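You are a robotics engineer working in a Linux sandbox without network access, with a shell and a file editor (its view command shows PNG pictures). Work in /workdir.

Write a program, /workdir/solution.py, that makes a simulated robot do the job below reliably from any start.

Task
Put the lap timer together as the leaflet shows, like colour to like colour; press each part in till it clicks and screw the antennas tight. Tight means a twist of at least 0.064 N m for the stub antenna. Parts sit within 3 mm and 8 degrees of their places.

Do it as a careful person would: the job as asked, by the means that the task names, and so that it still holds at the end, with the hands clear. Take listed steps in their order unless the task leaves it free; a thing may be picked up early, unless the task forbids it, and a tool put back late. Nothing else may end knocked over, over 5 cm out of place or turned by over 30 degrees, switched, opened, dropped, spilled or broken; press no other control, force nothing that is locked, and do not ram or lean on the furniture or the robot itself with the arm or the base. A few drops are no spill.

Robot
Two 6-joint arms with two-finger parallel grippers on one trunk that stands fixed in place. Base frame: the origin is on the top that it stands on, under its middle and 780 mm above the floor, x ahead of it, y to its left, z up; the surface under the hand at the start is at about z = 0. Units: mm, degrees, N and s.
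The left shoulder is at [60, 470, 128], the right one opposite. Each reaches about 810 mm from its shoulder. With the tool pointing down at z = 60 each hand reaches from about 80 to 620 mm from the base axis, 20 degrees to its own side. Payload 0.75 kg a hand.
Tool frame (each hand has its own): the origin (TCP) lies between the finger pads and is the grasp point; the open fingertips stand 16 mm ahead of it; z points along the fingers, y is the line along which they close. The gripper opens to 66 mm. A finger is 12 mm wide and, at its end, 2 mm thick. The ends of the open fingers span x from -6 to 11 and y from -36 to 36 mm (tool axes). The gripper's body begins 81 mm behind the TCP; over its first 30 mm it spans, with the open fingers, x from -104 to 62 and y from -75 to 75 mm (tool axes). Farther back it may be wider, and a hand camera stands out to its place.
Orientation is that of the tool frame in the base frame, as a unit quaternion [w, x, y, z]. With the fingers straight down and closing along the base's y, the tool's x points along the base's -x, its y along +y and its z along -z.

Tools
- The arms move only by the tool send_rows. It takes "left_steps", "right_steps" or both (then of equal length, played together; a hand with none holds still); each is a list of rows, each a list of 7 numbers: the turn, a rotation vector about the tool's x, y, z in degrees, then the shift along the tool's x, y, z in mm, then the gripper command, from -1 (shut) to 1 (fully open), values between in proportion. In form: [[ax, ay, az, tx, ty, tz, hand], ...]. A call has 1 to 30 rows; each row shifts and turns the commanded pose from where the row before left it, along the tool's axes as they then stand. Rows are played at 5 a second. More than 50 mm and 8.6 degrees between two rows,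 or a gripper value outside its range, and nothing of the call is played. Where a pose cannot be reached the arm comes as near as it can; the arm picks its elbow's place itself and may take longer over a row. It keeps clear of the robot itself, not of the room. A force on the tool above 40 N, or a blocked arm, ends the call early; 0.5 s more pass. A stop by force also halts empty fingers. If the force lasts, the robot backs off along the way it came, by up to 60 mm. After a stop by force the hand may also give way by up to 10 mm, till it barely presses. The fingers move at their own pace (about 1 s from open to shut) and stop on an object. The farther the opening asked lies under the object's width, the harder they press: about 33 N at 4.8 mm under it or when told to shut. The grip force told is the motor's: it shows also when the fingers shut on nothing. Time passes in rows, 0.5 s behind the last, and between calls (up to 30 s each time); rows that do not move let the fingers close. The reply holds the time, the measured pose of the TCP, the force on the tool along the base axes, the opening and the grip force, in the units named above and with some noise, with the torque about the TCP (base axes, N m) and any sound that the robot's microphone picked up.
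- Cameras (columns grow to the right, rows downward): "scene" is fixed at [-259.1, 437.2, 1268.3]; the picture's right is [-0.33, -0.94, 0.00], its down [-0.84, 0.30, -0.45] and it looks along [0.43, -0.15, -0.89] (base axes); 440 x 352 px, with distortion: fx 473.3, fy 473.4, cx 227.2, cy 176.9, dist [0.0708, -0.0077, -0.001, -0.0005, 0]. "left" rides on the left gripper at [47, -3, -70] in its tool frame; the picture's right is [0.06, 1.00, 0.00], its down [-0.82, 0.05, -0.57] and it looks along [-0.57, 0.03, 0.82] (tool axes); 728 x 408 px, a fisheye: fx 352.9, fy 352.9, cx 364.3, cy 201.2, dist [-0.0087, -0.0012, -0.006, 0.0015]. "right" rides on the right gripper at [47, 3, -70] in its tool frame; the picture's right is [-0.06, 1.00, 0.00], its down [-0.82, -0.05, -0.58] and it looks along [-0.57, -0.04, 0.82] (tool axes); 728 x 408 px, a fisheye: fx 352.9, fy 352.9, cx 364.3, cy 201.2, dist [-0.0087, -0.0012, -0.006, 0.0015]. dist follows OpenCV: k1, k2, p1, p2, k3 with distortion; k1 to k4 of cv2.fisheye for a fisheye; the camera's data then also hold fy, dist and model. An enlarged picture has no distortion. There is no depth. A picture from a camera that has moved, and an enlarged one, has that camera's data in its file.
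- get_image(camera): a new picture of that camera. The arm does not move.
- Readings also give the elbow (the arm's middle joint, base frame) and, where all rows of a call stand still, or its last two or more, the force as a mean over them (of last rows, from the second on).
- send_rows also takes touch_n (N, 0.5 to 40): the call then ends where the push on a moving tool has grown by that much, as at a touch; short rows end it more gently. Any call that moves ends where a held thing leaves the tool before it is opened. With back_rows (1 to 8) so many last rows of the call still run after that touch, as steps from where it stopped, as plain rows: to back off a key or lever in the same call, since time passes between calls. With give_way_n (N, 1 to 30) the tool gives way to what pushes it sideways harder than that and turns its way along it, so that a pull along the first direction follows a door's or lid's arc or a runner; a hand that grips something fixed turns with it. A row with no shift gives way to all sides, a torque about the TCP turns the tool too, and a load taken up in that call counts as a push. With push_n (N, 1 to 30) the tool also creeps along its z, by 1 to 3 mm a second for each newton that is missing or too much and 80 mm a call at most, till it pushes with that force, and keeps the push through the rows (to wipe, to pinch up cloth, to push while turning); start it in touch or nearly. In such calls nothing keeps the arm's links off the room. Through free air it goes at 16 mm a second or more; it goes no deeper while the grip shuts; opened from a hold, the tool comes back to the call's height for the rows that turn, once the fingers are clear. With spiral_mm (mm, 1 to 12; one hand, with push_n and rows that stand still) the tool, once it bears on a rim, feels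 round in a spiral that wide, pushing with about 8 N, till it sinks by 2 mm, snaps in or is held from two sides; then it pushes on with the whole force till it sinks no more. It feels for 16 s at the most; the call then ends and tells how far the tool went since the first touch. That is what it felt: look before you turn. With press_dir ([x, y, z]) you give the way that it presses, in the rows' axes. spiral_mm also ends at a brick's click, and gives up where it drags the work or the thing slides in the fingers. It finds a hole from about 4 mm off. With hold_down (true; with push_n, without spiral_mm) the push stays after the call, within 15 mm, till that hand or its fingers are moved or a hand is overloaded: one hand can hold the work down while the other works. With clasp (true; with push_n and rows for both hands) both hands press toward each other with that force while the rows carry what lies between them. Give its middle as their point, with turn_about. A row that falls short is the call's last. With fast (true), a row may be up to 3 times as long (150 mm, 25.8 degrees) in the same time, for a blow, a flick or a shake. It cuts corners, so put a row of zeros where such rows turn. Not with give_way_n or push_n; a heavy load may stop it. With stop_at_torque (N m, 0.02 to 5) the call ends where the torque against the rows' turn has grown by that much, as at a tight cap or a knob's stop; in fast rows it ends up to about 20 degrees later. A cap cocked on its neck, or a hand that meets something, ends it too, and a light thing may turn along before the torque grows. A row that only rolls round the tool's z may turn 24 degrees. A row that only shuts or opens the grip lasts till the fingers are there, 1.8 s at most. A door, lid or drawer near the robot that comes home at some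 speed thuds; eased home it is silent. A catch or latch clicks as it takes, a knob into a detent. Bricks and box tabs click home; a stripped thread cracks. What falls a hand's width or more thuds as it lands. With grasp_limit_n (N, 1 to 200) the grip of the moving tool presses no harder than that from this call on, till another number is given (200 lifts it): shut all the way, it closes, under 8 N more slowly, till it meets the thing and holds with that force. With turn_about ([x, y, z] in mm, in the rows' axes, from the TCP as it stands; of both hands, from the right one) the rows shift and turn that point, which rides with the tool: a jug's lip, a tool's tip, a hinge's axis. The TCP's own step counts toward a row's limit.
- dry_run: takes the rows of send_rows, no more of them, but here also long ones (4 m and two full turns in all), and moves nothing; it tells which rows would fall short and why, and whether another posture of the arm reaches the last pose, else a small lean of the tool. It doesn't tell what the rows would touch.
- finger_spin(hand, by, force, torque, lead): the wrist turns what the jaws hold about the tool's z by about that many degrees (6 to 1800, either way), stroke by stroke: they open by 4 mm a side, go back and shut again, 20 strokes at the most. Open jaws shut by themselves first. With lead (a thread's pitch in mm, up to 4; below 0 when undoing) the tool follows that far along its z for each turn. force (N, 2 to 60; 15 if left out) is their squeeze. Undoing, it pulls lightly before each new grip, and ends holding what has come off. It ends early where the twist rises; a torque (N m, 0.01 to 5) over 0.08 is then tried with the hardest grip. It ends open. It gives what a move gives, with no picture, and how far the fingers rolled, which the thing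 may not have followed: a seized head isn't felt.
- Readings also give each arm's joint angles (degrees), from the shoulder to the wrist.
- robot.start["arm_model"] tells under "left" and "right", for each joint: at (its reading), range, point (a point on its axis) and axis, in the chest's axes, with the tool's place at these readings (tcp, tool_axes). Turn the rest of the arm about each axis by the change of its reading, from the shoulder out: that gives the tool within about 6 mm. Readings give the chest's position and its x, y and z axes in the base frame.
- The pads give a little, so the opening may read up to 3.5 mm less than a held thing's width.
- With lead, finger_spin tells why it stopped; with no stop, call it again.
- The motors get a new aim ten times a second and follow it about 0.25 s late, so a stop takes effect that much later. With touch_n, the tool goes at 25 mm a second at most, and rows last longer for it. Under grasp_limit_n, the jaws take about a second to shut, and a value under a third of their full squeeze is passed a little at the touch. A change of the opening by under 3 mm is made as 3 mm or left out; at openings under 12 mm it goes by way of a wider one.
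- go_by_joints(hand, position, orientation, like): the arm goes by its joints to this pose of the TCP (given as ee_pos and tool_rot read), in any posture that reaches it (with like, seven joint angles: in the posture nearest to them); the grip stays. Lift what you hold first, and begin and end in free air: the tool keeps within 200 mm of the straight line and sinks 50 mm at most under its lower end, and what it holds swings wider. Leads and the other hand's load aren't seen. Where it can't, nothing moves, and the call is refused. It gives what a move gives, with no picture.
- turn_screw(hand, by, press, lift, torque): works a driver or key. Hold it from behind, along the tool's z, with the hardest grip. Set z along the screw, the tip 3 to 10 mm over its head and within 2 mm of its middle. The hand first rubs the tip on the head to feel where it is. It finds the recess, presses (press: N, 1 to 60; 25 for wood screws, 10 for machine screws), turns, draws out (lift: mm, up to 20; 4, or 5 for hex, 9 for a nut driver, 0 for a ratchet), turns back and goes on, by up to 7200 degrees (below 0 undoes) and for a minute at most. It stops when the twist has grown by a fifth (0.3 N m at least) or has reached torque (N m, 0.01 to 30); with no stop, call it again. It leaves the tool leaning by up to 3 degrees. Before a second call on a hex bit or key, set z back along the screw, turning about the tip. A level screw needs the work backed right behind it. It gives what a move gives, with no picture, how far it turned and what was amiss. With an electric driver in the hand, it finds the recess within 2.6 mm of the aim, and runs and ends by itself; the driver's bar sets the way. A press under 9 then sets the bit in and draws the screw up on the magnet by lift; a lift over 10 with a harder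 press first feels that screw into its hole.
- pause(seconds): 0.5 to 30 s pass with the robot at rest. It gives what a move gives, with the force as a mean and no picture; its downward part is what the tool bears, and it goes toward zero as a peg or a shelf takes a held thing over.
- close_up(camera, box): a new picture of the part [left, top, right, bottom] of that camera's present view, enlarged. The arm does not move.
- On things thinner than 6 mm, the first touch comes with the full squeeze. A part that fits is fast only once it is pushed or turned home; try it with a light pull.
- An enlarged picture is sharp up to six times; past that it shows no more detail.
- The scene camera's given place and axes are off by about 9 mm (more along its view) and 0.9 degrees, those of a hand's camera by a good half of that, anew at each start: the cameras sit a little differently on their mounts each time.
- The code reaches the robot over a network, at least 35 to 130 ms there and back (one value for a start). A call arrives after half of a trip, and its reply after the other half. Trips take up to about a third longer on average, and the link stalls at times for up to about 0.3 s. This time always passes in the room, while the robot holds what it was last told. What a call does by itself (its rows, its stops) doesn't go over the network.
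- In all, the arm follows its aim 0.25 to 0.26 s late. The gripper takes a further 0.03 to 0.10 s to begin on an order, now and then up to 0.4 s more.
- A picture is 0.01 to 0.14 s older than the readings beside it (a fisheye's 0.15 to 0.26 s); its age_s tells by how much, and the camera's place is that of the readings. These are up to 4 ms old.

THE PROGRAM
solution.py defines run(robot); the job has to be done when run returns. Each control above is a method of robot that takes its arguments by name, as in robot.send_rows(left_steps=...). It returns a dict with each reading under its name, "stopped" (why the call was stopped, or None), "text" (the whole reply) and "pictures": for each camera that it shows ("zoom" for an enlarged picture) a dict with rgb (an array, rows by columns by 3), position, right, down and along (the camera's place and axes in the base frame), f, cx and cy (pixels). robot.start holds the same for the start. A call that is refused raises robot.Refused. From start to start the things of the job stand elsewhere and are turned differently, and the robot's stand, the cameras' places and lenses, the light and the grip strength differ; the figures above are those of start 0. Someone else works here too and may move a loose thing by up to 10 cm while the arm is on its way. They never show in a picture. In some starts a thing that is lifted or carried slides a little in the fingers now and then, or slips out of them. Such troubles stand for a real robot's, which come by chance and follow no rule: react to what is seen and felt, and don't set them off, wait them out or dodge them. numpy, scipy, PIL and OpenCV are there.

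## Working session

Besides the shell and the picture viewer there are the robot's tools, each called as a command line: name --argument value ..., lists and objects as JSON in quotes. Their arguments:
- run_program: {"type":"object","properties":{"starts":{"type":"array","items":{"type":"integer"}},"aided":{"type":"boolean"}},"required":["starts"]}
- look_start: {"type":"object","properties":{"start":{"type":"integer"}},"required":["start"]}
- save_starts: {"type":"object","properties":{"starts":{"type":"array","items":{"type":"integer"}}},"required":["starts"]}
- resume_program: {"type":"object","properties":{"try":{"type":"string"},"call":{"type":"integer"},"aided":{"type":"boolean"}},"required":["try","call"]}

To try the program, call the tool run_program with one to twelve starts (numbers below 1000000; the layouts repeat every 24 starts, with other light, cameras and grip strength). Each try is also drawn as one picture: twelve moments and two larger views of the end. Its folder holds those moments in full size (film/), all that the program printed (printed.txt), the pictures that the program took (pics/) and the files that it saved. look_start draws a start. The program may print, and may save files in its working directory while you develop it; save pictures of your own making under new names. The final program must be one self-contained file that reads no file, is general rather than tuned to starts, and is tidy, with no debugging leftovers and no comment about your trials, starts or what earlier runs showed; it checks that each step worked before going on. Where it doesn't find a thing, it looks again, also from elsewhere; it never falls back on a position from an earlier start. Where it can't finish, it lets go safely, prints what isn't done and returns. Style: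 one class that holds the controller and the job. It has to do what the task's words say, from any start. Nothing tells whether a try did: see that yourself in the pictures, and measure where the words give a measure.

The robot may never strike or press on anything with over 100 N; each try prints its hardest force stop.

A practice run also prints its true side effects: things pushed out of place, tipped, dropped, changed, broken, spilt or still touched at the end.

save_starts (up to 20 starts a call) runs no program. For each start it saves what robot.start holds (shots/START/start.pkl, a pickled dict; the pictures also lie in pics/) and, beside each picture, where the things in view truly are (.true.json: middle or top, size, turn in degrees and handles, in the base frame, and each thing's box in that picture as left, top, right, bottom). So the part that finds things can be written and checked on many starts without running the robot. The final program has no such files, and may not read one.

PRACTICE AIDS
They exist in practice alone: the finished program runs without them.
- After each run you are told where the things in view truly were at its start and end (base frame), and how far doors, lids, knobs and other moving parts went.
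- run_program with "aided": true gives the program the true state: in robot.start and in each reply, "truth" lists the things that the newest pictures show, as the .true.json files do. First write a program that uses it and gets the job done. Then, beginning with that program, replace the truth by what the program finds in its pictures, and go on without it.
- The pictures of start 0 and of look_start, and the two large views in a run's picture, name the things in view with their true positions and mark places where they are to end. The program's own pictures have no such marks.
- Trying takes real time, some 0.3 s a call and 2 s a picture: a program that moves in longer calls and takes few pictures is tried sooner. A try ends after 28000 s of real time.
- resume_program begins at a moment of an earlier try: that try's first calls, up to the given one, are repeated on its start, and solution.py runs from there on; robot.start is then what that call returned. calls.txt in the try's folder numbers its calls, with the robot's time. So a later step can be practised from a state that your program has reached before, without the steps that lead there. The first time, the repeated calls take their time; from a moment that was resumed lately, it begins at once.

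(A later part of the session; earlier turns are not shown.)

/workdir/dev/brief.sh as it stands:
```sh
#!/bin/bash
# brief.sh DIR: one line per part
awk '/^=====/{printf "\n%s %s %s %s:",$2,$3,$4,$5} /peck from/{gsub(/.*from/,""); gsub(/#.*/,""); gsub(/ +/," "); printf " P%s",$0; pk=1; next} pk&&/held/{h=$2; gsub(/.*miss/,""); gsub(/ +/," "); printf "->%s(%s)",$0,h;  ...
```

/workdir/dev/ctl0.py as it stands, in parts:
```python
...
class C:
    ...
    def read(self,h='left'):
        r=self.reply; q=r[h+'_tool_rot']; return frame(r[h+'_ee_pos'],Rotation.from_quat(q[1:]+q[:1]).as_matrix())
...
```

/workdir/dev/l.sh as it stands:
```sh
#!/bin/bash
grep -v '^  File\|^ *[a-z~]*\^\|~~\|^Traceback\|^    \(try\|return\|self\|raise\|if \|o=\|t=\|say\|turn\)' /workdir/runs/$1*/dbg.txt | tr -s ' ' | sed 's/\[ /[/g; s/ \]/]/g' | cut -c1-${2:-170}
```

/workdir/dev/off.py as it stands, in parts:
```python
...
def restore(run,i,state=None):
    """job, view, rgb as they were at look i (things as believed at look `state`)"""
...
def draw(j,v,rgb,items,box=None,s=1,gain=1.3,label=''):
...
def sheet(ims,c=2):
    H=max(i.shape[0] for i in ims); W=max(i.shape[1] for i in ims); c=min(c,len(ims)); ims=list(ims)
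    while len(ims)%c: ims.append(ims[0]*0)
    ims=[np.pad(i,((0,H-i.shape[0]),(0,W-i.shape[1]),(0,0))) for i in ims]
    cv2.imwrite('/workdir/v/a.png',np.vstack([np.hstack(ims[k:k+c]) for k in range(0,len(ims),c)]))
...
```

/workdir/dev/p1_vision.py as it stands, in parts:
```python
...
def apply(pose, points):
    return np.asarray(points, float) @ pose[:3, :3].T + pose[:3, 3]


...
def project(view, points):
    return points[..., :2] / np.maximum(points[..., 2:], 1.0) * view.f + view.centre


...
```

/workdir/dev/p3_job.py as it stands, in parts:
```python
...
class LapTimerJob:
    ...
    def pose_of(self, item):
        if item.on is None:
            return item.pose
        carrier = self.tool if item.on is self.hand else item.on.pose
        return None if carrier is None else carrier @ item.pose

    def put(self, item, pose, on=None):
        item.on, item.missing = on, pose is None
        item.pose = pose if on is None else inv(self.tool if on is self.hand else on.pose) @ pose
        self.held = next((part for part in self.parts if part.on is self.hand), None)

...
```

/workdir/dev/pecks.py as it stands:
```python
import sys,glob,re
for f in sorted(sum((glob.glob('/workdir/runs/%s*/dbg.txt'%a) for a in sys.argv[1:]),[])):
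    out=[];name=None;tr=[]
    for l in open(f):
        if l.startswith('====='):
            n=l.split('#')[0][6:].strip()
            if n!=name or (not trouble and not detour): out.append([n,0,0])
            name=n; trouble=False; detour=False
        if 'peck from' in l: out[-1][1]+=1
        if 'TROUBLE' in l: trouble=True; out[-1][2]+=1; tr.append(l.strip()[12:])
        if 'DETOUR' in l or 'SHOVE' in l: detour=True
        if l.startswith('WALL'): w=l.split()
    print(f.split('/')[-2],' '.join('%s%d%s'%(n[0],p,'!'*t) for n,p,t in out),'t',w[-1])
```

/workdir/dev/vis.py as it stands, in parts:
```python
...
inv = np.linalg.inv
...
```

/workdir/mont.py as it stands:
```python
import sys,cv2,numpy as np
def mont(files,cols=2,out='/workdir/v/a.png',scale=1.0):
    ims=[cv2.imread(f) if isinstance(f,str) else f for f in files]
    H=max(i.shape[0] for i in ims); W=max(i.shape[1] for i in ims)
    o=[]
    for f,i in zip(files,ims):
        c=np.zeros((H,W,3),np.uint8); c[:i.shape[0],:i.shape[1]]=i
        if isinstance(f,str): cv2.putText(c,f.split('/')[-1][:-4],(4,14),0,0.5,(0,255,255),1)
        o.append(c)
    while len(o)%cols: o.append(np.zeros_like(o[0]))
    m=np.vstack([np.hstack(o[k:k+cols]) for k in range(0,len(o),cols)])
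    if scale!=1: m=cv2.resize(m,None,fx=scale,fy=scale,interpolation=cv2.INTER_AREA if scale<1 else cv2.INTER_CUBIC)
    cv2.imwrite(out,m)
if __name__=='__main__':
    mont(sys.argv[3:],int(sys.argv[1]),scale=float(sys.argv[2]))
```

```bash
cd /workdir/dev; python3 pecks.py 057; ./l.sh 057_start128 200 | awk '/===== cell/{n++} n>=3' | grep -v ' base \| rack ' | cut -c1-170 | head -75
```

```text
057_start124 r1 y1 g1 b1 p1 b3 c1 c2 h1 a3 a1 a1 a1 t 997.4
057_start125 r2 y3 g5 b6 p1 b1!!!! c2 h1 a1 a1 a2 a2 t 1215.9
057_start126 r1 y1 g1 b1 p1 b1 c1 c1! h1 a1 a1 a1 a1 t 1123.4
057_start127 r1 y1 g1 b1 p1 b1 c1 c1 h1 a1 a1 a1 a1 t 954.3
057_start128 r1 y1 g1 b1 p1 b1 c1! c0!!!!!!!! t 646.5
057_start129 r1 y1 g1 b1 p1 b1 c1 c1 h2 a2 a1 a1 a1 t 1179.4
057_start130 r1 y1 g1 b2 p1 b1 c1 c1 h1 a2 a1 a1 a1 t 980.7
057_start131 r1 y1 g1 b1 p1 b1 c1 c1! h1 a1 a1 a1 a2 t 1145.7
057_start132 r1 y1 g1 b1 p1 b1 c1 c1 h1 a1 a1 a1 a1 t 976.9
057_start133 r1 y1 g0!!!!!!!! t 260.4
057_start134 r1 y1 g1 b1 p1 b2 c1! c3 h1 a1 a1 a1 a1 t 1029.0
057_start135 r1 y1 g2 b1 p1 b2!! c1 c1 h1 a1 a2 a1 a1 t 1194.8
===== cell #257 p70
 travelled 3s #258 t 370.8 tool [159.7 219.2 199. -0.7 1.3 -35.4] F [0.04, -0.74, -3.9] T [-0.14, -0.14, -0.01] w 65.9 elb 498.0
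 p70 seek cell 0.92 [130.8 231.3 6.9 0.3 0.4 159.1] 0s
 grip cost 20 tool [132.7 231.7 17.8 6.9 5.2 69.] open 40 0.1s
 travelled 4s #260 t 376.1 tool [146.1 225.6 109.7 5.8 5.2 68.8] F [0.27, -1.68, 2.22] T [0.15, 0.02, -0.05] w 40.0 elb 470.1
 p72 seek cell 0.91 [131.6 230.6 7.9 0.8 3.3 158.] 0s
 grip cost 16 tool [133.5 231.4 18.7 5.7 6.9 67.8] open 40 0.1s
 travelled 1s #263 t 378.4 tool [146.6 230.1 104. 5.4 7. 67.9] F [0.01, -0.69, 2.93] T [0.16, -0.01, -0.05] w 40.0 elb 470.1
 p73 sight 0.89/344 [130.5 231.1 8.5 0.9 3.9 157.8]
 p74 sight 0.91/409 [129.5 230.7 9.1 0.7 3.1 157.4]
 p75 sight 0.91/490 [128.9 230.5 9.1 0.6 2.5 157.]
 reached [0.7 0.2 0.6]
 grip #271 t 386.5 tool [131.2 231.6 20. 5.8 6.9 67.3] F [0.88, -1.77, 3.99] T [0.22, 0.0, -0.06] w 17.0 elb 422.1
 travelled 9s #275 t 395.7 tool [248.5 336.7 78.5 0. 0.6 -95.4] F [0.42, -0.76, 2.34] T [0.06, 0.17, 0.04] w 17.0 elb 484.0
 held 0.69 0.75/13 [-1.4 -0.1 -10.4 -6.3 6.2 89.7] miss [4.5 1.4 31.4] h 31.8
 held 0.77 0.77/5 [-1.5 0. -10. -5.6 6.9 89.8] miss [1. 0.1 14.7] h 15.4
 held 0.77 0.77/5 [-1.5 0. -9.9 -5.6 7. 89.9] miss [0.5 -0.6 7.7] h 7.7
 peck from [-0.7 -1.8 3.1] #286
 held 0.73 0.73/13 [-1.6 -0. -9.9 -5.6 7. 89.8] miss [1.4 1.3 -4.4] h -4.2
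 before #290 t 414.7 tool [244.2 336.1 43.1 -0.5 -1.5 -95.4] F [-2.0, -0.7, -1.7] T [-0.18, -0.07, 0.04] w 17.0 elb 474.1
 ! call 291 ['heard: snap', "stopped in row 18: touch"]
 pushed #292 t 421.6 tool [242.5 335.4 31.4 -0.7 -2.2 -95.6] F [1.12, -0.48, -2.71] T [0.0, -0.16, -0.06] w 17.0 elb 470.0
 seat 0.98 269 [-51.4 39.6 24.4 2.8 8. 0.5] off 1.0
===== cell #296 p81
 grip cost 155 tool [148.9 15.9 21.3 14. 10.3 76.3] open 27 10.6s
 travelled 13s #299 t 439.9 tool [172.8 8.4 105.6 13.5 10.3 76.9] F [0.9, -1.28, 2.72] T [0.14, -0.03, -0.05] w 27.0 elb 272.9
 p82 seek cell 0.94 [152. 11.3 11.8 -0.5 0.7 165.9] 0s
 grip cost 101 tool [155.7 11.5 24.4 13. 10.7 75.3] open 27 4.0s
 travelled 4s #302 t 446.2 tool [177.3 5.7 105.9 13.3 11. 75.1] F [2.9, -9.21, 0.73] T [0.15, 0.1, 0.0] w 27.0 elb 273.0
 p83 sight 0.95/344 [152. 11. 12.5 -0.5 0.8 165.7]
 p84 sight 0.92/396 [152.4 10.4 13.3 -0.4 1. 165.5]
 BEARS [2.6, 2.3, 18.9] #308
 p85 sight 0.90/435 [152.2 10.3 13.2 -0.7 -1.2 164.6]
 reached [0.5 0.9 15.2]
TROUBLE the hand did not get to the cell
===== cell #310 p86
 grip cost 121 DETOUR tool [152.9 0.2 25.1 6.1 19.6 75.7] open 27 5.6s
 travelled 6s #312 t 461.9 tool [180.1 9.6 107.3 5.8 19.6 76.] F [3.49, -9.15, -0.09] T [0.14, -0.03, -0.05] w 27.0 elb 303.0
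 p87 seek cell 0.97 [149.6 8.9 11.1 1.1 0.4 165.3] 0s
 grip cost 154 tool [152.9 14.5 22.4 -8.7 26.4 75.8] open 27 5.7s
 travelled 4s #315 t 469.8 tool [172.5 44.4 100.1 -8.7 26.9 75.7] F [2.39, -6.38, -0.91] T [0.17, 0.04, -0.1] w 27.0 elb 362.0
 p88 sight 0.99/350 [146.1 7.5 10.7 2. 7.2 165.3]
 p89 sight 0.99/416 [145.2 7.6 11.3 2. 7.1 165.]
 BEARS [1.7, 6.4, 23.7] #322
 p90 sight 0.97/446 [146. 7.3 12.8 1.7 5.5 164.9]
 reached [-7.9 3.7 8.5]
TROUBLE the hand did not get to the cell
===== cell #324 p91
 grip cost 69 tool [149.6 6.2 25.3 -15.3 12.6 -104.7] open 27 0.4s
 travelled 6s #326 t 486.1 tool [178.8 4.4 116.6 -15.7 11. -104.2] F [-2.29, 7.49, -0.78] T [-0.14, 0.02, 0.06] w 27.0 elb 282.1
 p92 seek cell 0.92 [149.7 4.5 4.4 1.1 13.2 168.6] 1s
 grip cost 116 DETOUR tool [150.3 -19.9 20.2 -25.2 14.6 -101.] open 27 4.6s
 travelled 4s #329 t 492.4 tool [186.6 -13.9 88.1 -24.3 16.2 -100.7] F [-3.86, 9.21, -0.83] T [-0.1, -0.15, 0.06] w 27.0 elb 260.1
 p93 sight 0.93/349 [149.9 7.7 5.8 0.6 8.4 168.6]
 p94 sight 0.92/421 [150.4 7.8 6.6 0.5 7.9 168.3]
 BEARS [3.8, 0.3, 17.4] #336
 p95 sight 0.85/439 [150.8 7.8 7.5 0.4 6.9 168.]
 reached [0.1 -1.8 16.7]
TROUBLE the hand did not get to the cell
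===== cell #338 p96
 grip cost 129 DETOUR tool [150. -12.7 21.3 2. 24.8 78.] open 27 6.4s
 travelled 9s #340 t 513.4 tool [178.1 3.1 108.2 2.3 24.9 77.4] F [3.19, -8.57, -0.52] T [0.03, -0.07, -0.06] w 27.0 elb 309.8
 p97 seek cell 0.98 [148.7 9. 11. 0.9 6.9 168.1] 0s
 grip cost 129 DETOUR tool [148. -11.5 24.7 2.3 25. 78.2] open 27 5.6s
 travelled 5s #343 t 521.0 tool [175.6 8.1 102.5 2.1 25.3 78.2] F [3.65, -9.32, -0.34] T [0.17, -0.01, -0.08] w 27.0 elb 312.9
 p98 sight 0.97/306 [149. 9.2 11.5 0.7 5.3 167.4]
 p99 sight 0.94/376 [149.7 9.9 10. 0.5 3.4 166.7]
 BEARS [1.3, 2.3, 15.2] #350
 p100 sight 0.91/381 [149.7 11.3 8.6 0.1 0.7 166.1]
 reached [-6. 2.6 16.5]
TROUBLE the hand did not get to the cell
===== cell #352 p101
 grip cost 283 DETOUR tool [149.6 4.4 20. -9.5 26.1 76.3] open 27 6.1s
 travelled 6s #354 t 538.6 tool [171.2 32.1 102.1 -10.2 26.1 76.5] F [2.45, -6.75, -1.0] T [0.19, 0.01, -0.06] w 27.0 elb 357.0
 p102 seek cell 0.97 [145.4 7.8 11. 8.5 5.5 166.8] 0s
```

```bash
cd /workdir/dev && ./l.sh 057_start133 200 | awk '/===== green/{p=1} p' | grep -v ' rack ' | cut -c1-170 | head -50; ./brief.sh ../runs/057_start135 | sed -n 4,5p | cut -c1-900
```

```text
===== green card #69 p21
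 grip cost 8 tool [211.7 7.6 48. 0. 0. 0.1] open 42 0.0s
 travelled 5s #72 t 109.5 tool [212.3 8.1 104.1 -0.7 -0.8 0.2] F [-0.11, -0.24, 1.85] T [0.18, -0.04, 0.04] w 41.8 elb 285.8
 p21 sight 0.87/202 [-79. -69.1 5. -0.1 0.1 0.1]
 p22 sight 0.87/255 [-78.9 -69.1 5.1 -0.1 0. -0.]
 p23 sight 0.90/329 [-78.9 -69. 5.5 -0. -0. -0.]
 p24 sight 0.91/323 [-78.8 -69. 5.5 0. -0. -0.]
 reached [-0.5 0.1 -0.]
 grip #84 t 121.3 tool [212.9 6.6 50.8 -0.2 0.2 0.2] F [-0.1, 0.34, -1.03] T [-0.13, -0.08, 0.01] w 24.8 elb 270.9
 ! call 88 ['stopped in row 5: the held thing left the tool']
TROUBLE the green card slipped out of the fingers
===== green card #90 p25
 travelled 3s #91 t 134.6 tool [312.4 273. 198.8 0.2 1. -34.5] F [0.82, -0.76, -3.26] T [-0.23, -0.12, 0.01] w 66.1 elb 454.0
 p25 base 0.83 621 [294.2 290.9 0.4] lean [-1.6 -0.5] rise -0.3 
 p25 seek green card 0.39 [310.4 273.5 15.2 -0.3 -0.9 0.1] 1s
 travelled 4s #93 t 138.8 tool [311.6 273.3 201.6 -0.1 -0.1 34.6] F [3.4, -2.65, 0.25] T [0.09, 0.19, -0.03] w 66.1 elb 456.9
 p26 base 0.82 660 [294. 291.1 0.5] lean [-1.2 -0.5] rise -0.4 
 p26 seek green card 0.34 [316.9 298.5 16.8 74.1 66. -73.7] 1s
 travelled 4s #95 t 143.5 tool [311.7 272.9 202.2 0. -0.5 -69.6] F [1.37, -1.21, -0.6] T [-0.08, 0.02, 0.05] w 66.1 elb 456.9
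 p27 base 0.76 552 [294.5 292.1 0.5] lean [-1.5 -0.3] rise -0.3 
 p27 seek green card 0.42 [328.8 305.3 32.8 89. -13.3 -11.7] 1s
 travelled 2s #97 t 146.8 tool [300.5 289.7 200.1 -0.1 0.3 -35.9] F [4.98, -3.84, 1.98] T [0.16, 0.14, -0.01] w 66.1 elb 468.0
 p28 base 0.83 641 [293.4 291.1 0.4] lean [-1.6 -0.4] rise -0.4 
 p28 seek green card 0.30 [254.4 82.3 26.9 1.2 -125.9 -125.9] 1s
 travelled 3s #99 t 150.2 tool [199.9 161.7 205.7 0.3 -0.2 -34.4] F [-2.22, 4.68, -2.64] T [-0.18, 0.02, 0.01] w 66.1 elb 434.1
 p29 base 0.85 577 [294. 291.6 0.3] lean [-1.9 -0.2] rise 3.5 
 p29 seek green card 0.38 [325.9 247.3 26.9 13.9 -120.3 -120.2] 1s
 travelled 2s #101 t 153.5 tool [299.5 28.1 198.9 0.4 0.2 -35.2] F [-4.28, 7.65, -3.04] T [-0.21, -0.03, 0.01] w 66.1 elb 286.0
 p30 base 0.76 524 [295.3 291.5 0.5] lean [-1.5 -0.5] rise 2.5 
 p30 seek green card 0.78 [324.8 295.2 25.6 90.1 -1.5 -1.6] 1s
TROUBLE the green card lies so that it cannot be gripped
===== green card #102 p31
 travelled 4s #103 t 160.2 tool [325.6 294.5 193.3 0. 0.7 -34.7] F [5.42, -3.47, 1.89] T [0.13, 0.14, 0.0] w 66.1 elb 456.1
 p31 base 0.82 568 [293.3 291.6 0.5] lean [-1.6 -0.2] rise -0.3 
 p31 seek green card 0.53 [310.2 271.5 15.4 -22.2 -1.3 0.9] 1s
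 travelled 3s #105 t 164.5 tool [324. 295.4 197.8 0.1 0.3 34.5] F [1.74, -0.94, -2.9] T [-0.2, -0.15, -0.03] w 66.1 elb 458.9
 p32 base 0.84 602 [292.9 291.6 0.3] lean [-1.3 -0.] rise -0.4 
 p32 seek green card 0.53 [309.2 273.7 15.1 -0.1 -2. -0.3] 0s
 travelled 4s #107 t 169.1 tool [323.9 295.6 199.3 -0.2 0.2 -69.8] F [0.22, -0.4, -3.11] T [-0.12, -0.06, 0.03] w 66.1 elb 458.9
 p33 base 0.80 544 [293.2 292.1 0.4] lean [-1.5 0.] rise -0.4 
 p33 seek green card 0.60 [329.2 306.6 33.1 88.9 -14.7 -13.6] 0s
TROUBLE the green card lies so that it cannot be gripped
===== green card #108 p34
 travelled 4s #109 t 175.2 tool [331.1 304.8 201.7 -0.2 -0.5 -35.1] F [3.92, -2.96, 1.14] T [0.04, 0.15, 0.04] w 66.1 elb 461.0
 p34 base 0.78 571 [292.8 291.5 0.5] lean [-1.6 0.] rise -0.3 
 p34 seek green card 0.49 [310.1 271.3 15.4 -22. -1.2 1.] 1s
 travelled 3s #111 t 179.6 tool [329.8 307.3 201.1 -0. -0.4 35.] F [5.57, -3.66, 1.84] T [0.0, 0.11, -0.01] w 66.1 elb 462.1
 p35 base 0.81 568 [292.5 291.8 0.4] lean [-1.3 0.1] rise -0.4 
 p35 seek green card 0.41 [328. 306.7 32.9 89. -14.1 -13.7] 0s
 travelled 4s #113 t 184.4 tool [328.5 307.5 200.5 0.2 -0.1 -69.5] F [2.42, -1.17, 0.66] T [-0.04, 0.05, 0.03] w 66.1 elb 462.1
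green card #78 p22: P [ 0.1 -0.1 2.9] -> [-7.8 -0.6 4.1] h 4.1(0.50) P [0.2 3.2 0.1] -> [-2.7 -1. -2.4] h -2.4(0.85) snap seat 0.75 159 [ 17.7 -19.1 11.4 -2.9 -2.9 179.4] off 0.7
blue card #119 p32: P [ 0.2 -0.5 1.5] -> [-0.5 -0.2 -2. ] h -2.0(0.85) snap seat 0.94 217 [ 18.5 -57.1 11.9 -1.8 0.9 -179.9] off 0.5
```

```bash
cd /workdir/dev && cat > t49.py <<'E'
from off import *
ims=[]
for i in (84,85,90,95):
    j,v,rgb=restore('057_start128',i); j2,_,_=restore('057_start128',i+1)
    j.put(j.parts[7],j2.pose_of(j2.parts[7]))
    ims.append(draw(j,v,rgb,[j.rack,j.parts[7]],s=0.62,gain=1.4,label='p%d'%i))
for i in (25,30):
    j,v,rgb=restore('057_start133',i)
    P=project(v,apply(inv(v.camera),np.array([324,278,25.]))); w=150
    x=int(np.clip(P[0]-w/2,0,v.size[0]-w)); y=int(np.clip(P[1]-w/2,0,v.size[1]-w))
    ims.append(draw(j,v,rgb,[],(x,y,w,w),3,1.8,'p%d'%i))
sheet(ims,3)
E
python3 t49.py;  ./l.sh 057_start128 200 | awk '/===== cell/{n++} n>=4' | grep ' rack ' | cut -c1-170 | head; ./l.sh 057_start128 200 | grep ' rack ' | sed -n '1,30p' | awk '{print $1,$3,$4,$5,$6,$7}' | tr '\n' ';'
```

```text
 p81 rack 0.49 295 [274.2 63.1 -3.2] lean [-3.4 1.2] rise 10.1 multi 0.32 
 p86 rack 0.63 262 [272.2 60.2 -3.6] lean [-4.4 0.1] rise 8.0 
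 p91 rack 0.64 619 [272.5 59.5 -3.8] lean [-4. -0.4] rise 5.6 
 p96 rack 0.61 253 [269.7 61.3 -3.8] lean [-4.3 0.1] rise 7.9 
 p101 rack 0.52 323 [267.1 63.2 -4.8] lean [-4.6 0.1] rise 7.6 multi 0.52 
 p106 rack 0.75 360 [268.6 63.5 -3.8] lean [-4.6 -0.1] rise 6.5 
 p111 rack 0.48 297 [269.7 62.2 -4.2] lean [-3.5 -0.2] rise 1.0 multi 0.38 
 p116 rack 0.69 624 [269.1 61.7 -3.1] lean [-4. -0.4] rise 5.6 
p1 rack 0.62 [262.2 67.7 6.1;p1 0.63 453 [264.3 75.5 -1.6];p2 0.63 379 [268.8 67.1 -1.9];p3 0.54 520 [272.4 64.2 -0.2];p4 0.64 339 [275.8 66.5 -1.2];p5 0.67 421 [275.3 60.9 -2.6];p6 0.65 299 [274.8 60.4 -2.9];p7 0.79 241 [274.6 59.9 -3.];p13 0.76 406 [271.5 59.4 -3.4];p14 0.73 406 [270.4 59.2 -3.7];p15 0.77 387 [269.5 58.8 -4.];p21 0.74 323 [276.3 61.3 -2.7];p22 0.64 305 [276. 61. -2.9];p23 0.70 350 [275.8 61.4 -2.7];p24 0.71 363 [275.8 61.1 -2.8];p30 0.72 510 [273.4 60.5 -3.6];p31 0.74 461 [272.2 60. -4.];p32 0.72 460 [271.7 59.2 -4.2];p38 0.71 509 [272.1 63.8 -3.7];p39 0.71 578 [271.3 64.1 -4.];p40 0.66 551 [270.7 63.2 -4.3];p46 0.73 589 [276.6 62.4 -2.8];p48 0.71 624 [276.7 63.9 -2.9];p59 0.73 649 [269.1 63.8 -4.1];p64 0.82 226 [265.7 61.5 -4.8];p65 0.61 345 [267.8 61.8 -4.8];p70 0.83 438 [269. 65.1 -3.1];p71 0.79 522 [267.4 61.4 -4.1];p81 0.49 295 [274.2 63.1 -3.2];p86 0.63 262 [272.2 60.2 -3.6];Traceback (most recent call last):
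  File "/workdir/dev/t49.py", line 6, in <module>
    ims.append(draw(j,v,rgb,[j.rack,j.parts[7]],s=0.62,gain=1.4,label='p%d'%i))
               ~~~~^^^^^^^^^^^^^^^^^^^^^^^^^^^^^^^^^^^^^^^^^^^^^^^^^^^^^^^^^^^
  File "/workdir/dev/off.py", line 39, in draw
    p=inv(v.camera)@j.pose_of(it); m=outline(v,j.whole(it),p,j.backdrop(v,it)); px=project(v,apply(p,m.points))
      ~~~~~~~~~~~~~^~~~~~~~~~~~~~
ValueError: matmul: Input operand 1 does not have enough dimensions (has 0, gufunc core with signature (n?,k),(k,m?)->(n?,m?) requires 1)
```

View /workdir/v/a.png

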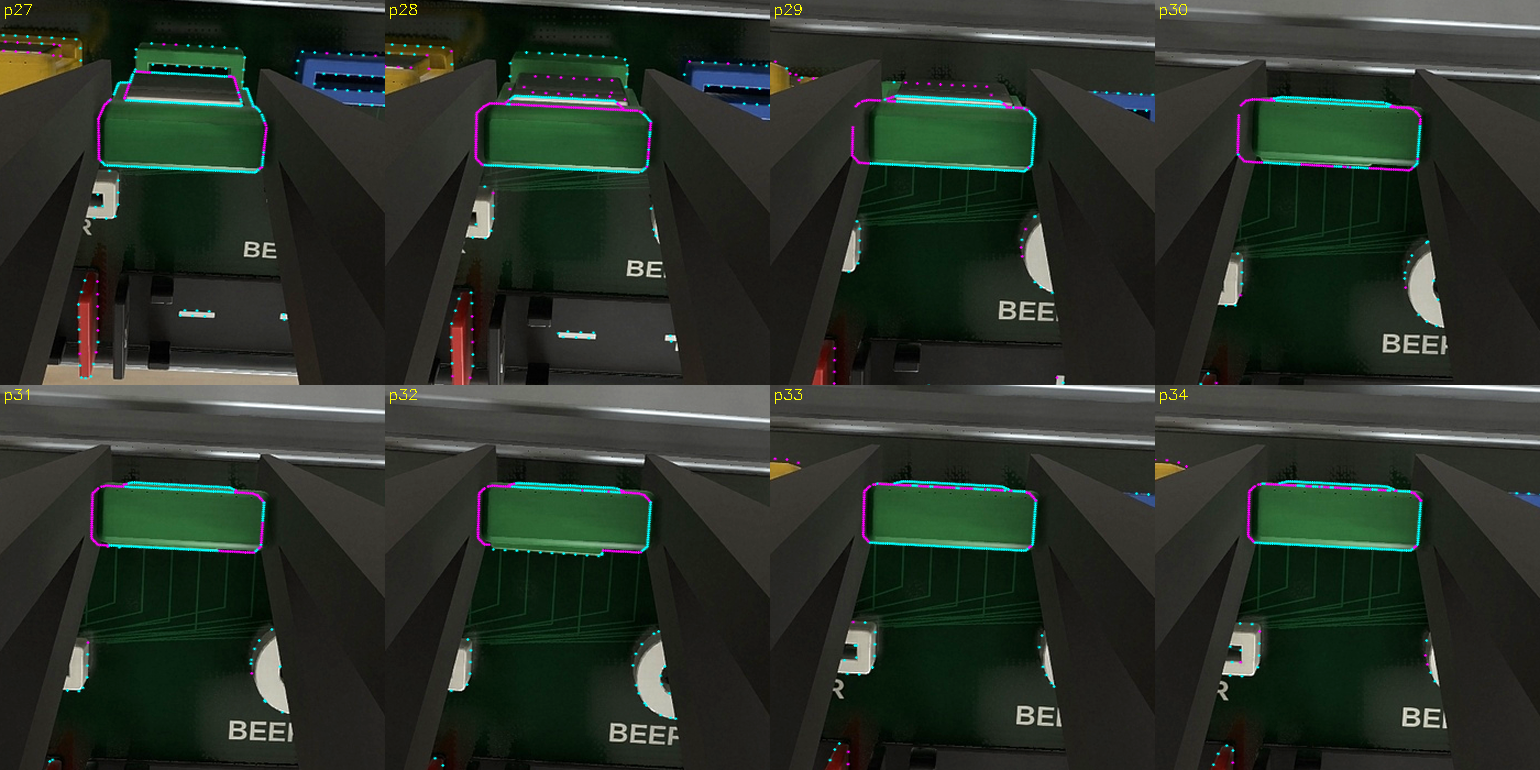

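```bash
cd /workdir/dev && sed -i 's/j.parts\[7\]/j.parts[7]/; s/    j.put(j.parts\[7\],j2.pose_of(j2.parts\[7\]))/    q=j2.pose_of(j2.parts[7]); j.put(j.parts[7],j.pose_of(j.parts[7]) if q is None else q)/' t49.py && python3 - <<'E'
import re
s=open('/workdir/dev/t49.py').read()
s=s.replace("[j.rack,j.parts[7]]","[j.rack]+[p for p in j.parts[6:8] if p.on is None and p.pose is not None]")
open('/workdir/dev/t49.py','w').write(s)
E
python3 t49.py && echo ok
```

```text
ok
```

View /workdir/v/a.png

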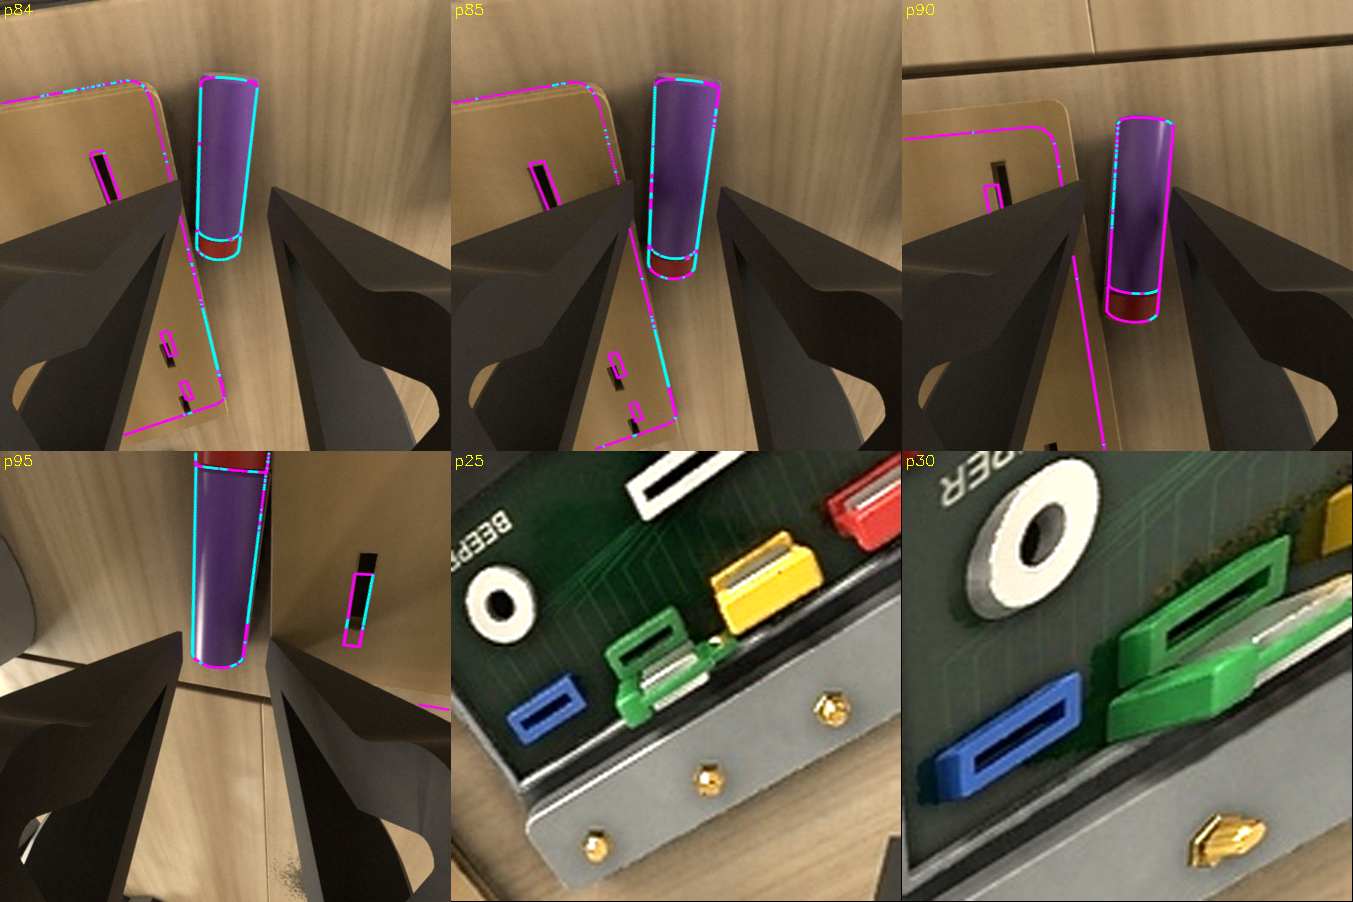

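```bash
cd /workdir/runs && grep -H 'slipped' 0[345]*/dbg.txt | sed 's/\/dbg.txt:TROUBLE the//; s/ slipped.*//' | tr '\n' ';'; echo; ls -d 0[345]*_start* | wc -l; sed -n '84,91p' 057_start133/calls.txt | cut -c1-260; cd ../dev; ./brief.sh ../runs/057_start125 | sed -n 2,5p | cut -c1-620; cat x6.py
```

```text
036_start30 cell;036_start32 cell;042_start40 cell;046_start0 red card;046_start0 green card;046_start0 processor;046_start0 beeper;046_start0 hood;046_start0 antenna;046_start0 antenna;046_start1 red card;046_start1 green card;046_start1 processor;046_start1 beeper;046_start1 hood;046_start1 antenna;046_start1 antenna;046_start3 red card;046_start3 green card;046_start3 processor;046_start3 beeper;046_start3 hood;046_start3 antenna;046_start3 antenna;046_start7 red card;046_start7 green card;046_start7 processor;046_start7 beeper;046_start7 hood;046_start7 antenna;046_start7 antenna;049_start55 cell;053_start105 cell;053_start99 cell;057_start128 cell;057_start131 cell;057_start133 green card;
136
84 121.3 s send_rows
85 122.9 s send_rows
86 124.2 s send_rows
87 126.5 s send_rows
88 128.4 s send_rows
89 129.8 s send_rows
90 131.2 s send_rows
91 134.6 s send_rows
red card #10 p5: P [-0. -0. 1.8] -> [-2.4 -0.2 0.9] h 0.9(0.86) P [0.1 0. 1.7] -> [-0.2 0. -1.9] h -1.9(0.86) snap seat 1.00 229 [18.3 57. 12.1 -0. 3.9 0.8] off 0.8
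yellow card #49 p15: P [ 1.3 -0.9 1.7] -> [-0.2 -0. -1.1] h -1.1(0.86) P [-0.5 0.3 1.7] -> [-0.2 -0. -1.1] h -1.1(0.86) P [-0.9 0.5 1. ] -> [-0.3 -0. -1.4] h -1.4(0.89) snap seat 1.00 223 [18.3 19. 12. 0.1 3.1 0.2] off 0.7
green card #101 p28: P [-0.4 0. 1.3] -> [-0.4 -0.1 -1.1] h -1.1(0.87) P [-0.5 0. 0.9] -> [-0.4 -0.1 -1.3] h -1.3(0.88) P [-0.8 0.4 2.3] -> [-0.4 -0.1 -1.1] h -1.1(0.89) P [-0.1 -0.1 1.2] -> [-0.3 -0.1 -1.3] h -1.3(0.88) P [-0.1 -0.2 1.1] -> [-0.2 -0.1 -1.2] h -1.2(0.86) snap seat 0.86 218 [ 18.6 -19.1 11.8 0.2 3.5 0.2] off 0.5
blue card #167 p46: P [-0.6 -0.7 1.8] -> [-0.3 -0.2 -1.5] h -1.5(0.89) P [-0.3 0.2 2.1] -> [-0.2 -0.2 -1. ] h -1.0(0.88) P [-0.7 0.2 1.5] -> [-0.3 -0.2 -1.3] h -1.3(0.89) P [-0.3 -0.2 0.7] -> [-0.2 -0.2 -1.2] h -1.2(0.88) P [-0.5 1.8 2.4] -> [0.6 1.5 0.7] h 0.7(0.81) P [-0.3 -0.5 2.2] -> [-0.2 -0.3 -2.3] h -2.3(0.87) snap seat 0.89 207 [ 18.6 -57.1 11.9 0.8 0.6 0.9] off 0.6
class Drop(D):
    def line_up(s,p):
        if not any(p is q for q in s.dropped) and p.name in s.names:
            s.dropped.append(p); f=s.rng.uniform(0,0.9)**1.5
            up=lifted(s.tool,s.rng.uniform(15,45)); s.move(up)
            to=(s.base.pose@p.seat)[:3,3]-up[:3,3]; to[2]=0
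            if f>0.1: s.travel(frame(f*to+(0,0,20))@up)
            say('DROP at %.2f'%f,twist(s.pose_of(p)))
            s.send([[0.]*6+[min(1,(p.size+5)/33-1)]]*3); s.set_grip(0); say('   truth',s.truth(p.name.split()[0]))
            s.check_grip()
        return super().line_up(p)
    def run(s):
        s.park_right_arm(); s.survey()
        for k,part in enumerate(s.parts):
            for _ in range(5):
                if not part.done: s.attempt(s.install,part)
            if not part.done:
                say('GAVE UP',part.name); print('GAVE UP',part.name)
                if s.held: s.attempt(s.set_down)
        s.attempt(s.withdraw)
def run(robot):
    j=Drop(robot); j.dropped=[]; j.rng=np.random.default_rng(int(abs(robot.start['left_ee_pos'][0]*10+robot.start['right_ee_pos'][1]*1000)))
    j.names=('red card','green card','processor','beeper','hood','antenna'); j.dropped+=j.antennas[1:3]; j.go(j.run)
```

```bash
cd /workdir/dev && cat > t50.py <<'E'
from off import *
import glob,re
for f in sorted(glob.glob('/workdir/runs/0[45]*/dbg.txt')):
    L=open(f).read().split('\n')
    for i,l in enumerate(L):
        if 'left the tool' in l:
            c=int(re.search(r'call (\d+)',l).group(1)); g=[x for x in L[:i] if x.strip().startswith('grip #')]
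            name=[x for x in L[:i] if x.startswith('=====')][-1][6:18]
            if not g: continue
            g=g[-1]; gc=int(re.search(r'#(\d+)',g).group(1)); t0=float(re.search(r' t ([\d.]+)',g).group(1))
            calls=open(f.replace('dbg.txt','calls.txt')).read().split('\n')
            print(f.split('/')[-2],name,'grip',gc,'lost',c,re.search(r'row \d+',l).group(0),'t',t0,[x[:40] for x in calls if x.split()[:1] in([str(c)],[str(c)+':'],[str(c)+'.'])])
E
python3 t50.py
```

```text
042_start40 cell #295 p7 grip 321 lost 325 row 5 t 409.8 ['325 416.2 s send_rows']
049_start55 cell #291 p7 grip 306 lost 308 row 1 t 405.4 ['308 410.6 s send_rows']
053_start105 cell #89 p22 grip 102 lost 104 row 4 t 162.1 ['104 166.5 s send_rows']
053_start99 cell #102 p3 grip 117 lost 118 row 5 t 168.9 ['118 171.2 s send_rows']
057_start128 cell #241 p6 grip 254 lost 255 row 5 t 361.9 ['255 364.0 s send_rows']
057_start131 cell #333 p8 grip 349 lost 352 row 1 t 530.0 ['352 533.9 s send_rows']
057_start133 green card # grip 84 lost 88 row 5 t 121.3 ['88 128.4 s send_rows']
```

```bash
cd /workdir/dev && ./l.sh 057_start125 200 | awk '/===== beeper/{p=1} /===== cell/{p=0} p' | grep -v ' base \| rack \|travelled\|held' | cut -c1-130 | head -42; echo; ./l.sh 057_start135 200 | awk '/===== beeper/{p=1} /===== cell/{p=0} p' | grep -v ' base \| rack \|travelled\|held' | cut -c1-130 | head -30; echo;  ./l.sh 057_start126 200 | awk '/===== cell/{n++} n==2' | grep -v ' base \|travelled\|held' | cut -c1-130 | head -30
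```

```text
===== beeper #277 p71
 grip cost 3 tool [228.8 272.7 25.6 0. 0. -15.] open 42 0.4s
 p72 seek beeper 0.61 [231.2 270. -7.3 -47.3 34.8 98.8] 4s
 grip cost 89 tool [227.7 285.8 12. -24.3 -16.9 -59.5] open 42 0.9s
 p73 sight 0.40/153 0.14/152 None
TROUBLE the beeper is not where it was
===== beeper #287 p74
 p74 seek beeper 0.95 [223.2 280.2 -1.2 -0. -0. -0.1] 1s
 grip cost 3 tool [223.9 279.4 24.8 0. -0. -45.1] open 42 0.2s
 p76 seek beeper 0.62 [227. 265.5 -9.5 -39.2 39.9 80.6] 5s
 grip cost 70 tool [227.6 283.4 9. -30.8 -30.7 -89.] open 42 0.5s
 p77 sight 0.34/162 0.29/150 None
TROUBLE the beeper is not where it was
===== beeper #299 p78
 p78 seek beeper 0.93 [222.8 280.3 -1.3 -0. -0. -0.] 1s
 grip cost 3 tool [223.5 279.6 24.7 0. -0. -45.] open 42 0.2s
 p80 seek beeper 0.63 [228.3 266. -9.9 -42.1 38.1 86.9] 6s
 grip cost 77 tool [226.9 282. 9.5 -19.6 -22.3 -84.4] open 42 1.1s
 p81 sight 0.41/155 0.13/153 None
TROUBLE the beeper is not where it was
===== beeper #311 p82
 p82 seek beeper 0.91 [222.4 280.3 -1.2 -0. -0. -0.1] 2s
 grip cost 3 tool [223.1 279.6 24.8 0. -0. -45.1] open 42 0.2s
 p84 seek beeper 0.66 [227.8 265.6 -9.7 -41.7 38.4 85.9] 2s
 grip cost 75 tool [226.6 283.5 8.7 -28.9 -31.7 -83.6] open 42 0.5s
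 p85 sight 0.39/159 0.35/148 None
TROUBLE the beeper is not where it was
===== beeper #323 p86
 p86 seek beeper 0.93 [222.6 280.1 -1.4 -0. -0. 0.] 2s
 grip cost 3 tool [223.3 279.4 24.6 0. -0. -45.] open 42 0.3s
 p88 seek beeper 0.92 [222.5 281.6 1.1 -0. -0. 0.4] 7s
 grip cost 3 tool [223.2 280.9 27.1 -0. -0. -44.6] open 42 0.2s
 p89 sight 0.96/158 0.95/158 [222.6 282.1 0.8 0.1 0.2 0.4]
 p90 sight 0.96/191 0.96/190 [222.5 282.4 0.8 0.1 0.1 0.4]
 p91 sight 0.93/236 0.93/235 [222. 282.9 0.9 0.1 0.1 0.4]
 reached [0.6 -0.1 -1.3]
 grip #339 t 448.7 tool [222.7 281.5 25.2 -0.1 0.2 -44.4] F [-0.35, 0.43, 2.1] T [-0.21, -0.05, 0.05] w 20.5 elb 443.0
 peck from [-0.2 -0.1 2.1] #357
 before #359 t 471.0 tool [330.8 243.8 39.9 -0. -0.6 -13.4] F [1.9, -1.1, 3.0] T [0.15, 0.15, 0.07] w 20.1 elb 398.9
 ! call 360 ['heard: snap', "stopped in row 12: touch"]
 pushed #361 t 475.5 tool [327.9 245.7 36.7 0.1 -0.1 -13.9] F [-3.27, 2.59, -4.6] T [-0.31, -0.17, -0.06] w 20.1 elb 398.1
 seat 1.00 46 [-13.5 -51. 10.7 0.6 1.4 30.] off 0.5

===== beeper #182 p49
 grip cost 169 DETOUR tool [408.4 262. 23.3 5.6 -17.4 35.2] open 31 8.3s
 p50 seek beeper 0.94 [410.2 255.5 -0.4 -0. 0. 1.3] 5s
 grip cost 4 tool [411.2 255.5 25.6 -0. 0. 1.3] open 42 0.3s
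 p51 sight 0.88/158 0.88/158 [409.8 256.1 -0.5 0. 0.6 1.3]
 p52 sight 0.08/197 0.07/197 None
TROUBLE the beeper is not where it was
===== beeper #193 p53
 p53 seek beeper 0.86 [418.7 200.5 10.4 57.7 76. -57.6] 1s
 grip cost 170 DETOUR tool [424.2 180.6 21.5 11.7 15.4 -73.7] open 31 5.4s
 p55 seek beeper 0.82 [422.5 198. 10.7 60. 74.9 -60.6] 2s
 grip cost 168 DETOUR tool [427. 177.8 21.8 11.8 15.5 -77.2] open 31 7.0s
 p56 sight 0.86/171 [422.4 198.7 12.3 60.8 75.5 -60.5]
 p57 sight 0.88/196 [422.8 198.5 12.3 60.4 74.7 -61.]
 p58 sight 0.80/234 0.25/234 [422.5 198.4 13.4 60.4 74.6 -61.1]
 reached [1.1 -0.1 -0.5]
 grip #213 t 327.1 tool [426.7 177.7 23.8 12. 15.5 -77.7] F [2.23, -1.94, 0.06] T [-0.2, -0.09, -0.01] w 20.3 elb 305.9
SET DOWN
 ! call 220 ["stopped in row 10: touch"]
===== beeper #223 p60
 grip cost 149 DETOUR tool [154.8 193.8 26.3 -9.5 -5.7 -113.8] open 31 5.2s
 p61 seek beeper 0.91 [160.6 205.8 2.3 51.4 32. -108.8] 4s
 grip cost 149 DETOUR tool [155.4 195.4 24.4 -9.6 -4.9 -117.3] open 31 5.3s
 p62 sight 0.75/158 0.28/161 [159.9 204.3 1.4 51. 31.8 -108.9]
 p63 sight 0.75/195 0.22/195 [161. 206.3 1.8 51.5 31.4 -109.1]
 p64 sight 0.81/238 0.38/236 [161.1 206.7 2.2 51.3 31.9 -108.8]
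 reached [0.4 0.7 -0.6]
 grip #241 t 377.6 tool [155.9 196.8 24.6 -9.5 -5.3 -117.3] F [1.59, -4.05, -0.65] T [0.15, 0.03, -0.08] w 20.3 elb 419.9
SET DOWN
 ! call 247 ["stopped in row 11: touch"]

===== cell #282 p75
 grip cost 49 tool [150. 66.5 19.2 14.3 9.2 68.3] open 27 0.4s
 p75 rack 0.79 377 [268. 69.8 2.] lean [1.8 0.6] rise -3.7 
 p76 seek cell 0.93 [142. 72.8 3.8 6. -1. -22.7] 1s
 grip cost 42 tool [144.2 74.2 14.5 3.7 10. 68.4] open 40 0.2s
 p77 sight 0.97/343 [144.3 71.6 5.9 3.2 -0.6 -20.5]
 p78 sight 0.95/421 [145.4 70.5 7.4 2.3 -0.4 -20.3]
 BEARS [0.2, 5.1, 21.8] #292
 p79 sight 0.88/432 [145.6 70.3 8.2 0.8 -0.2 -20.2]
 reached [-3.1 2.8 13.9]
TROUBLE the hand did not get to the cell
```

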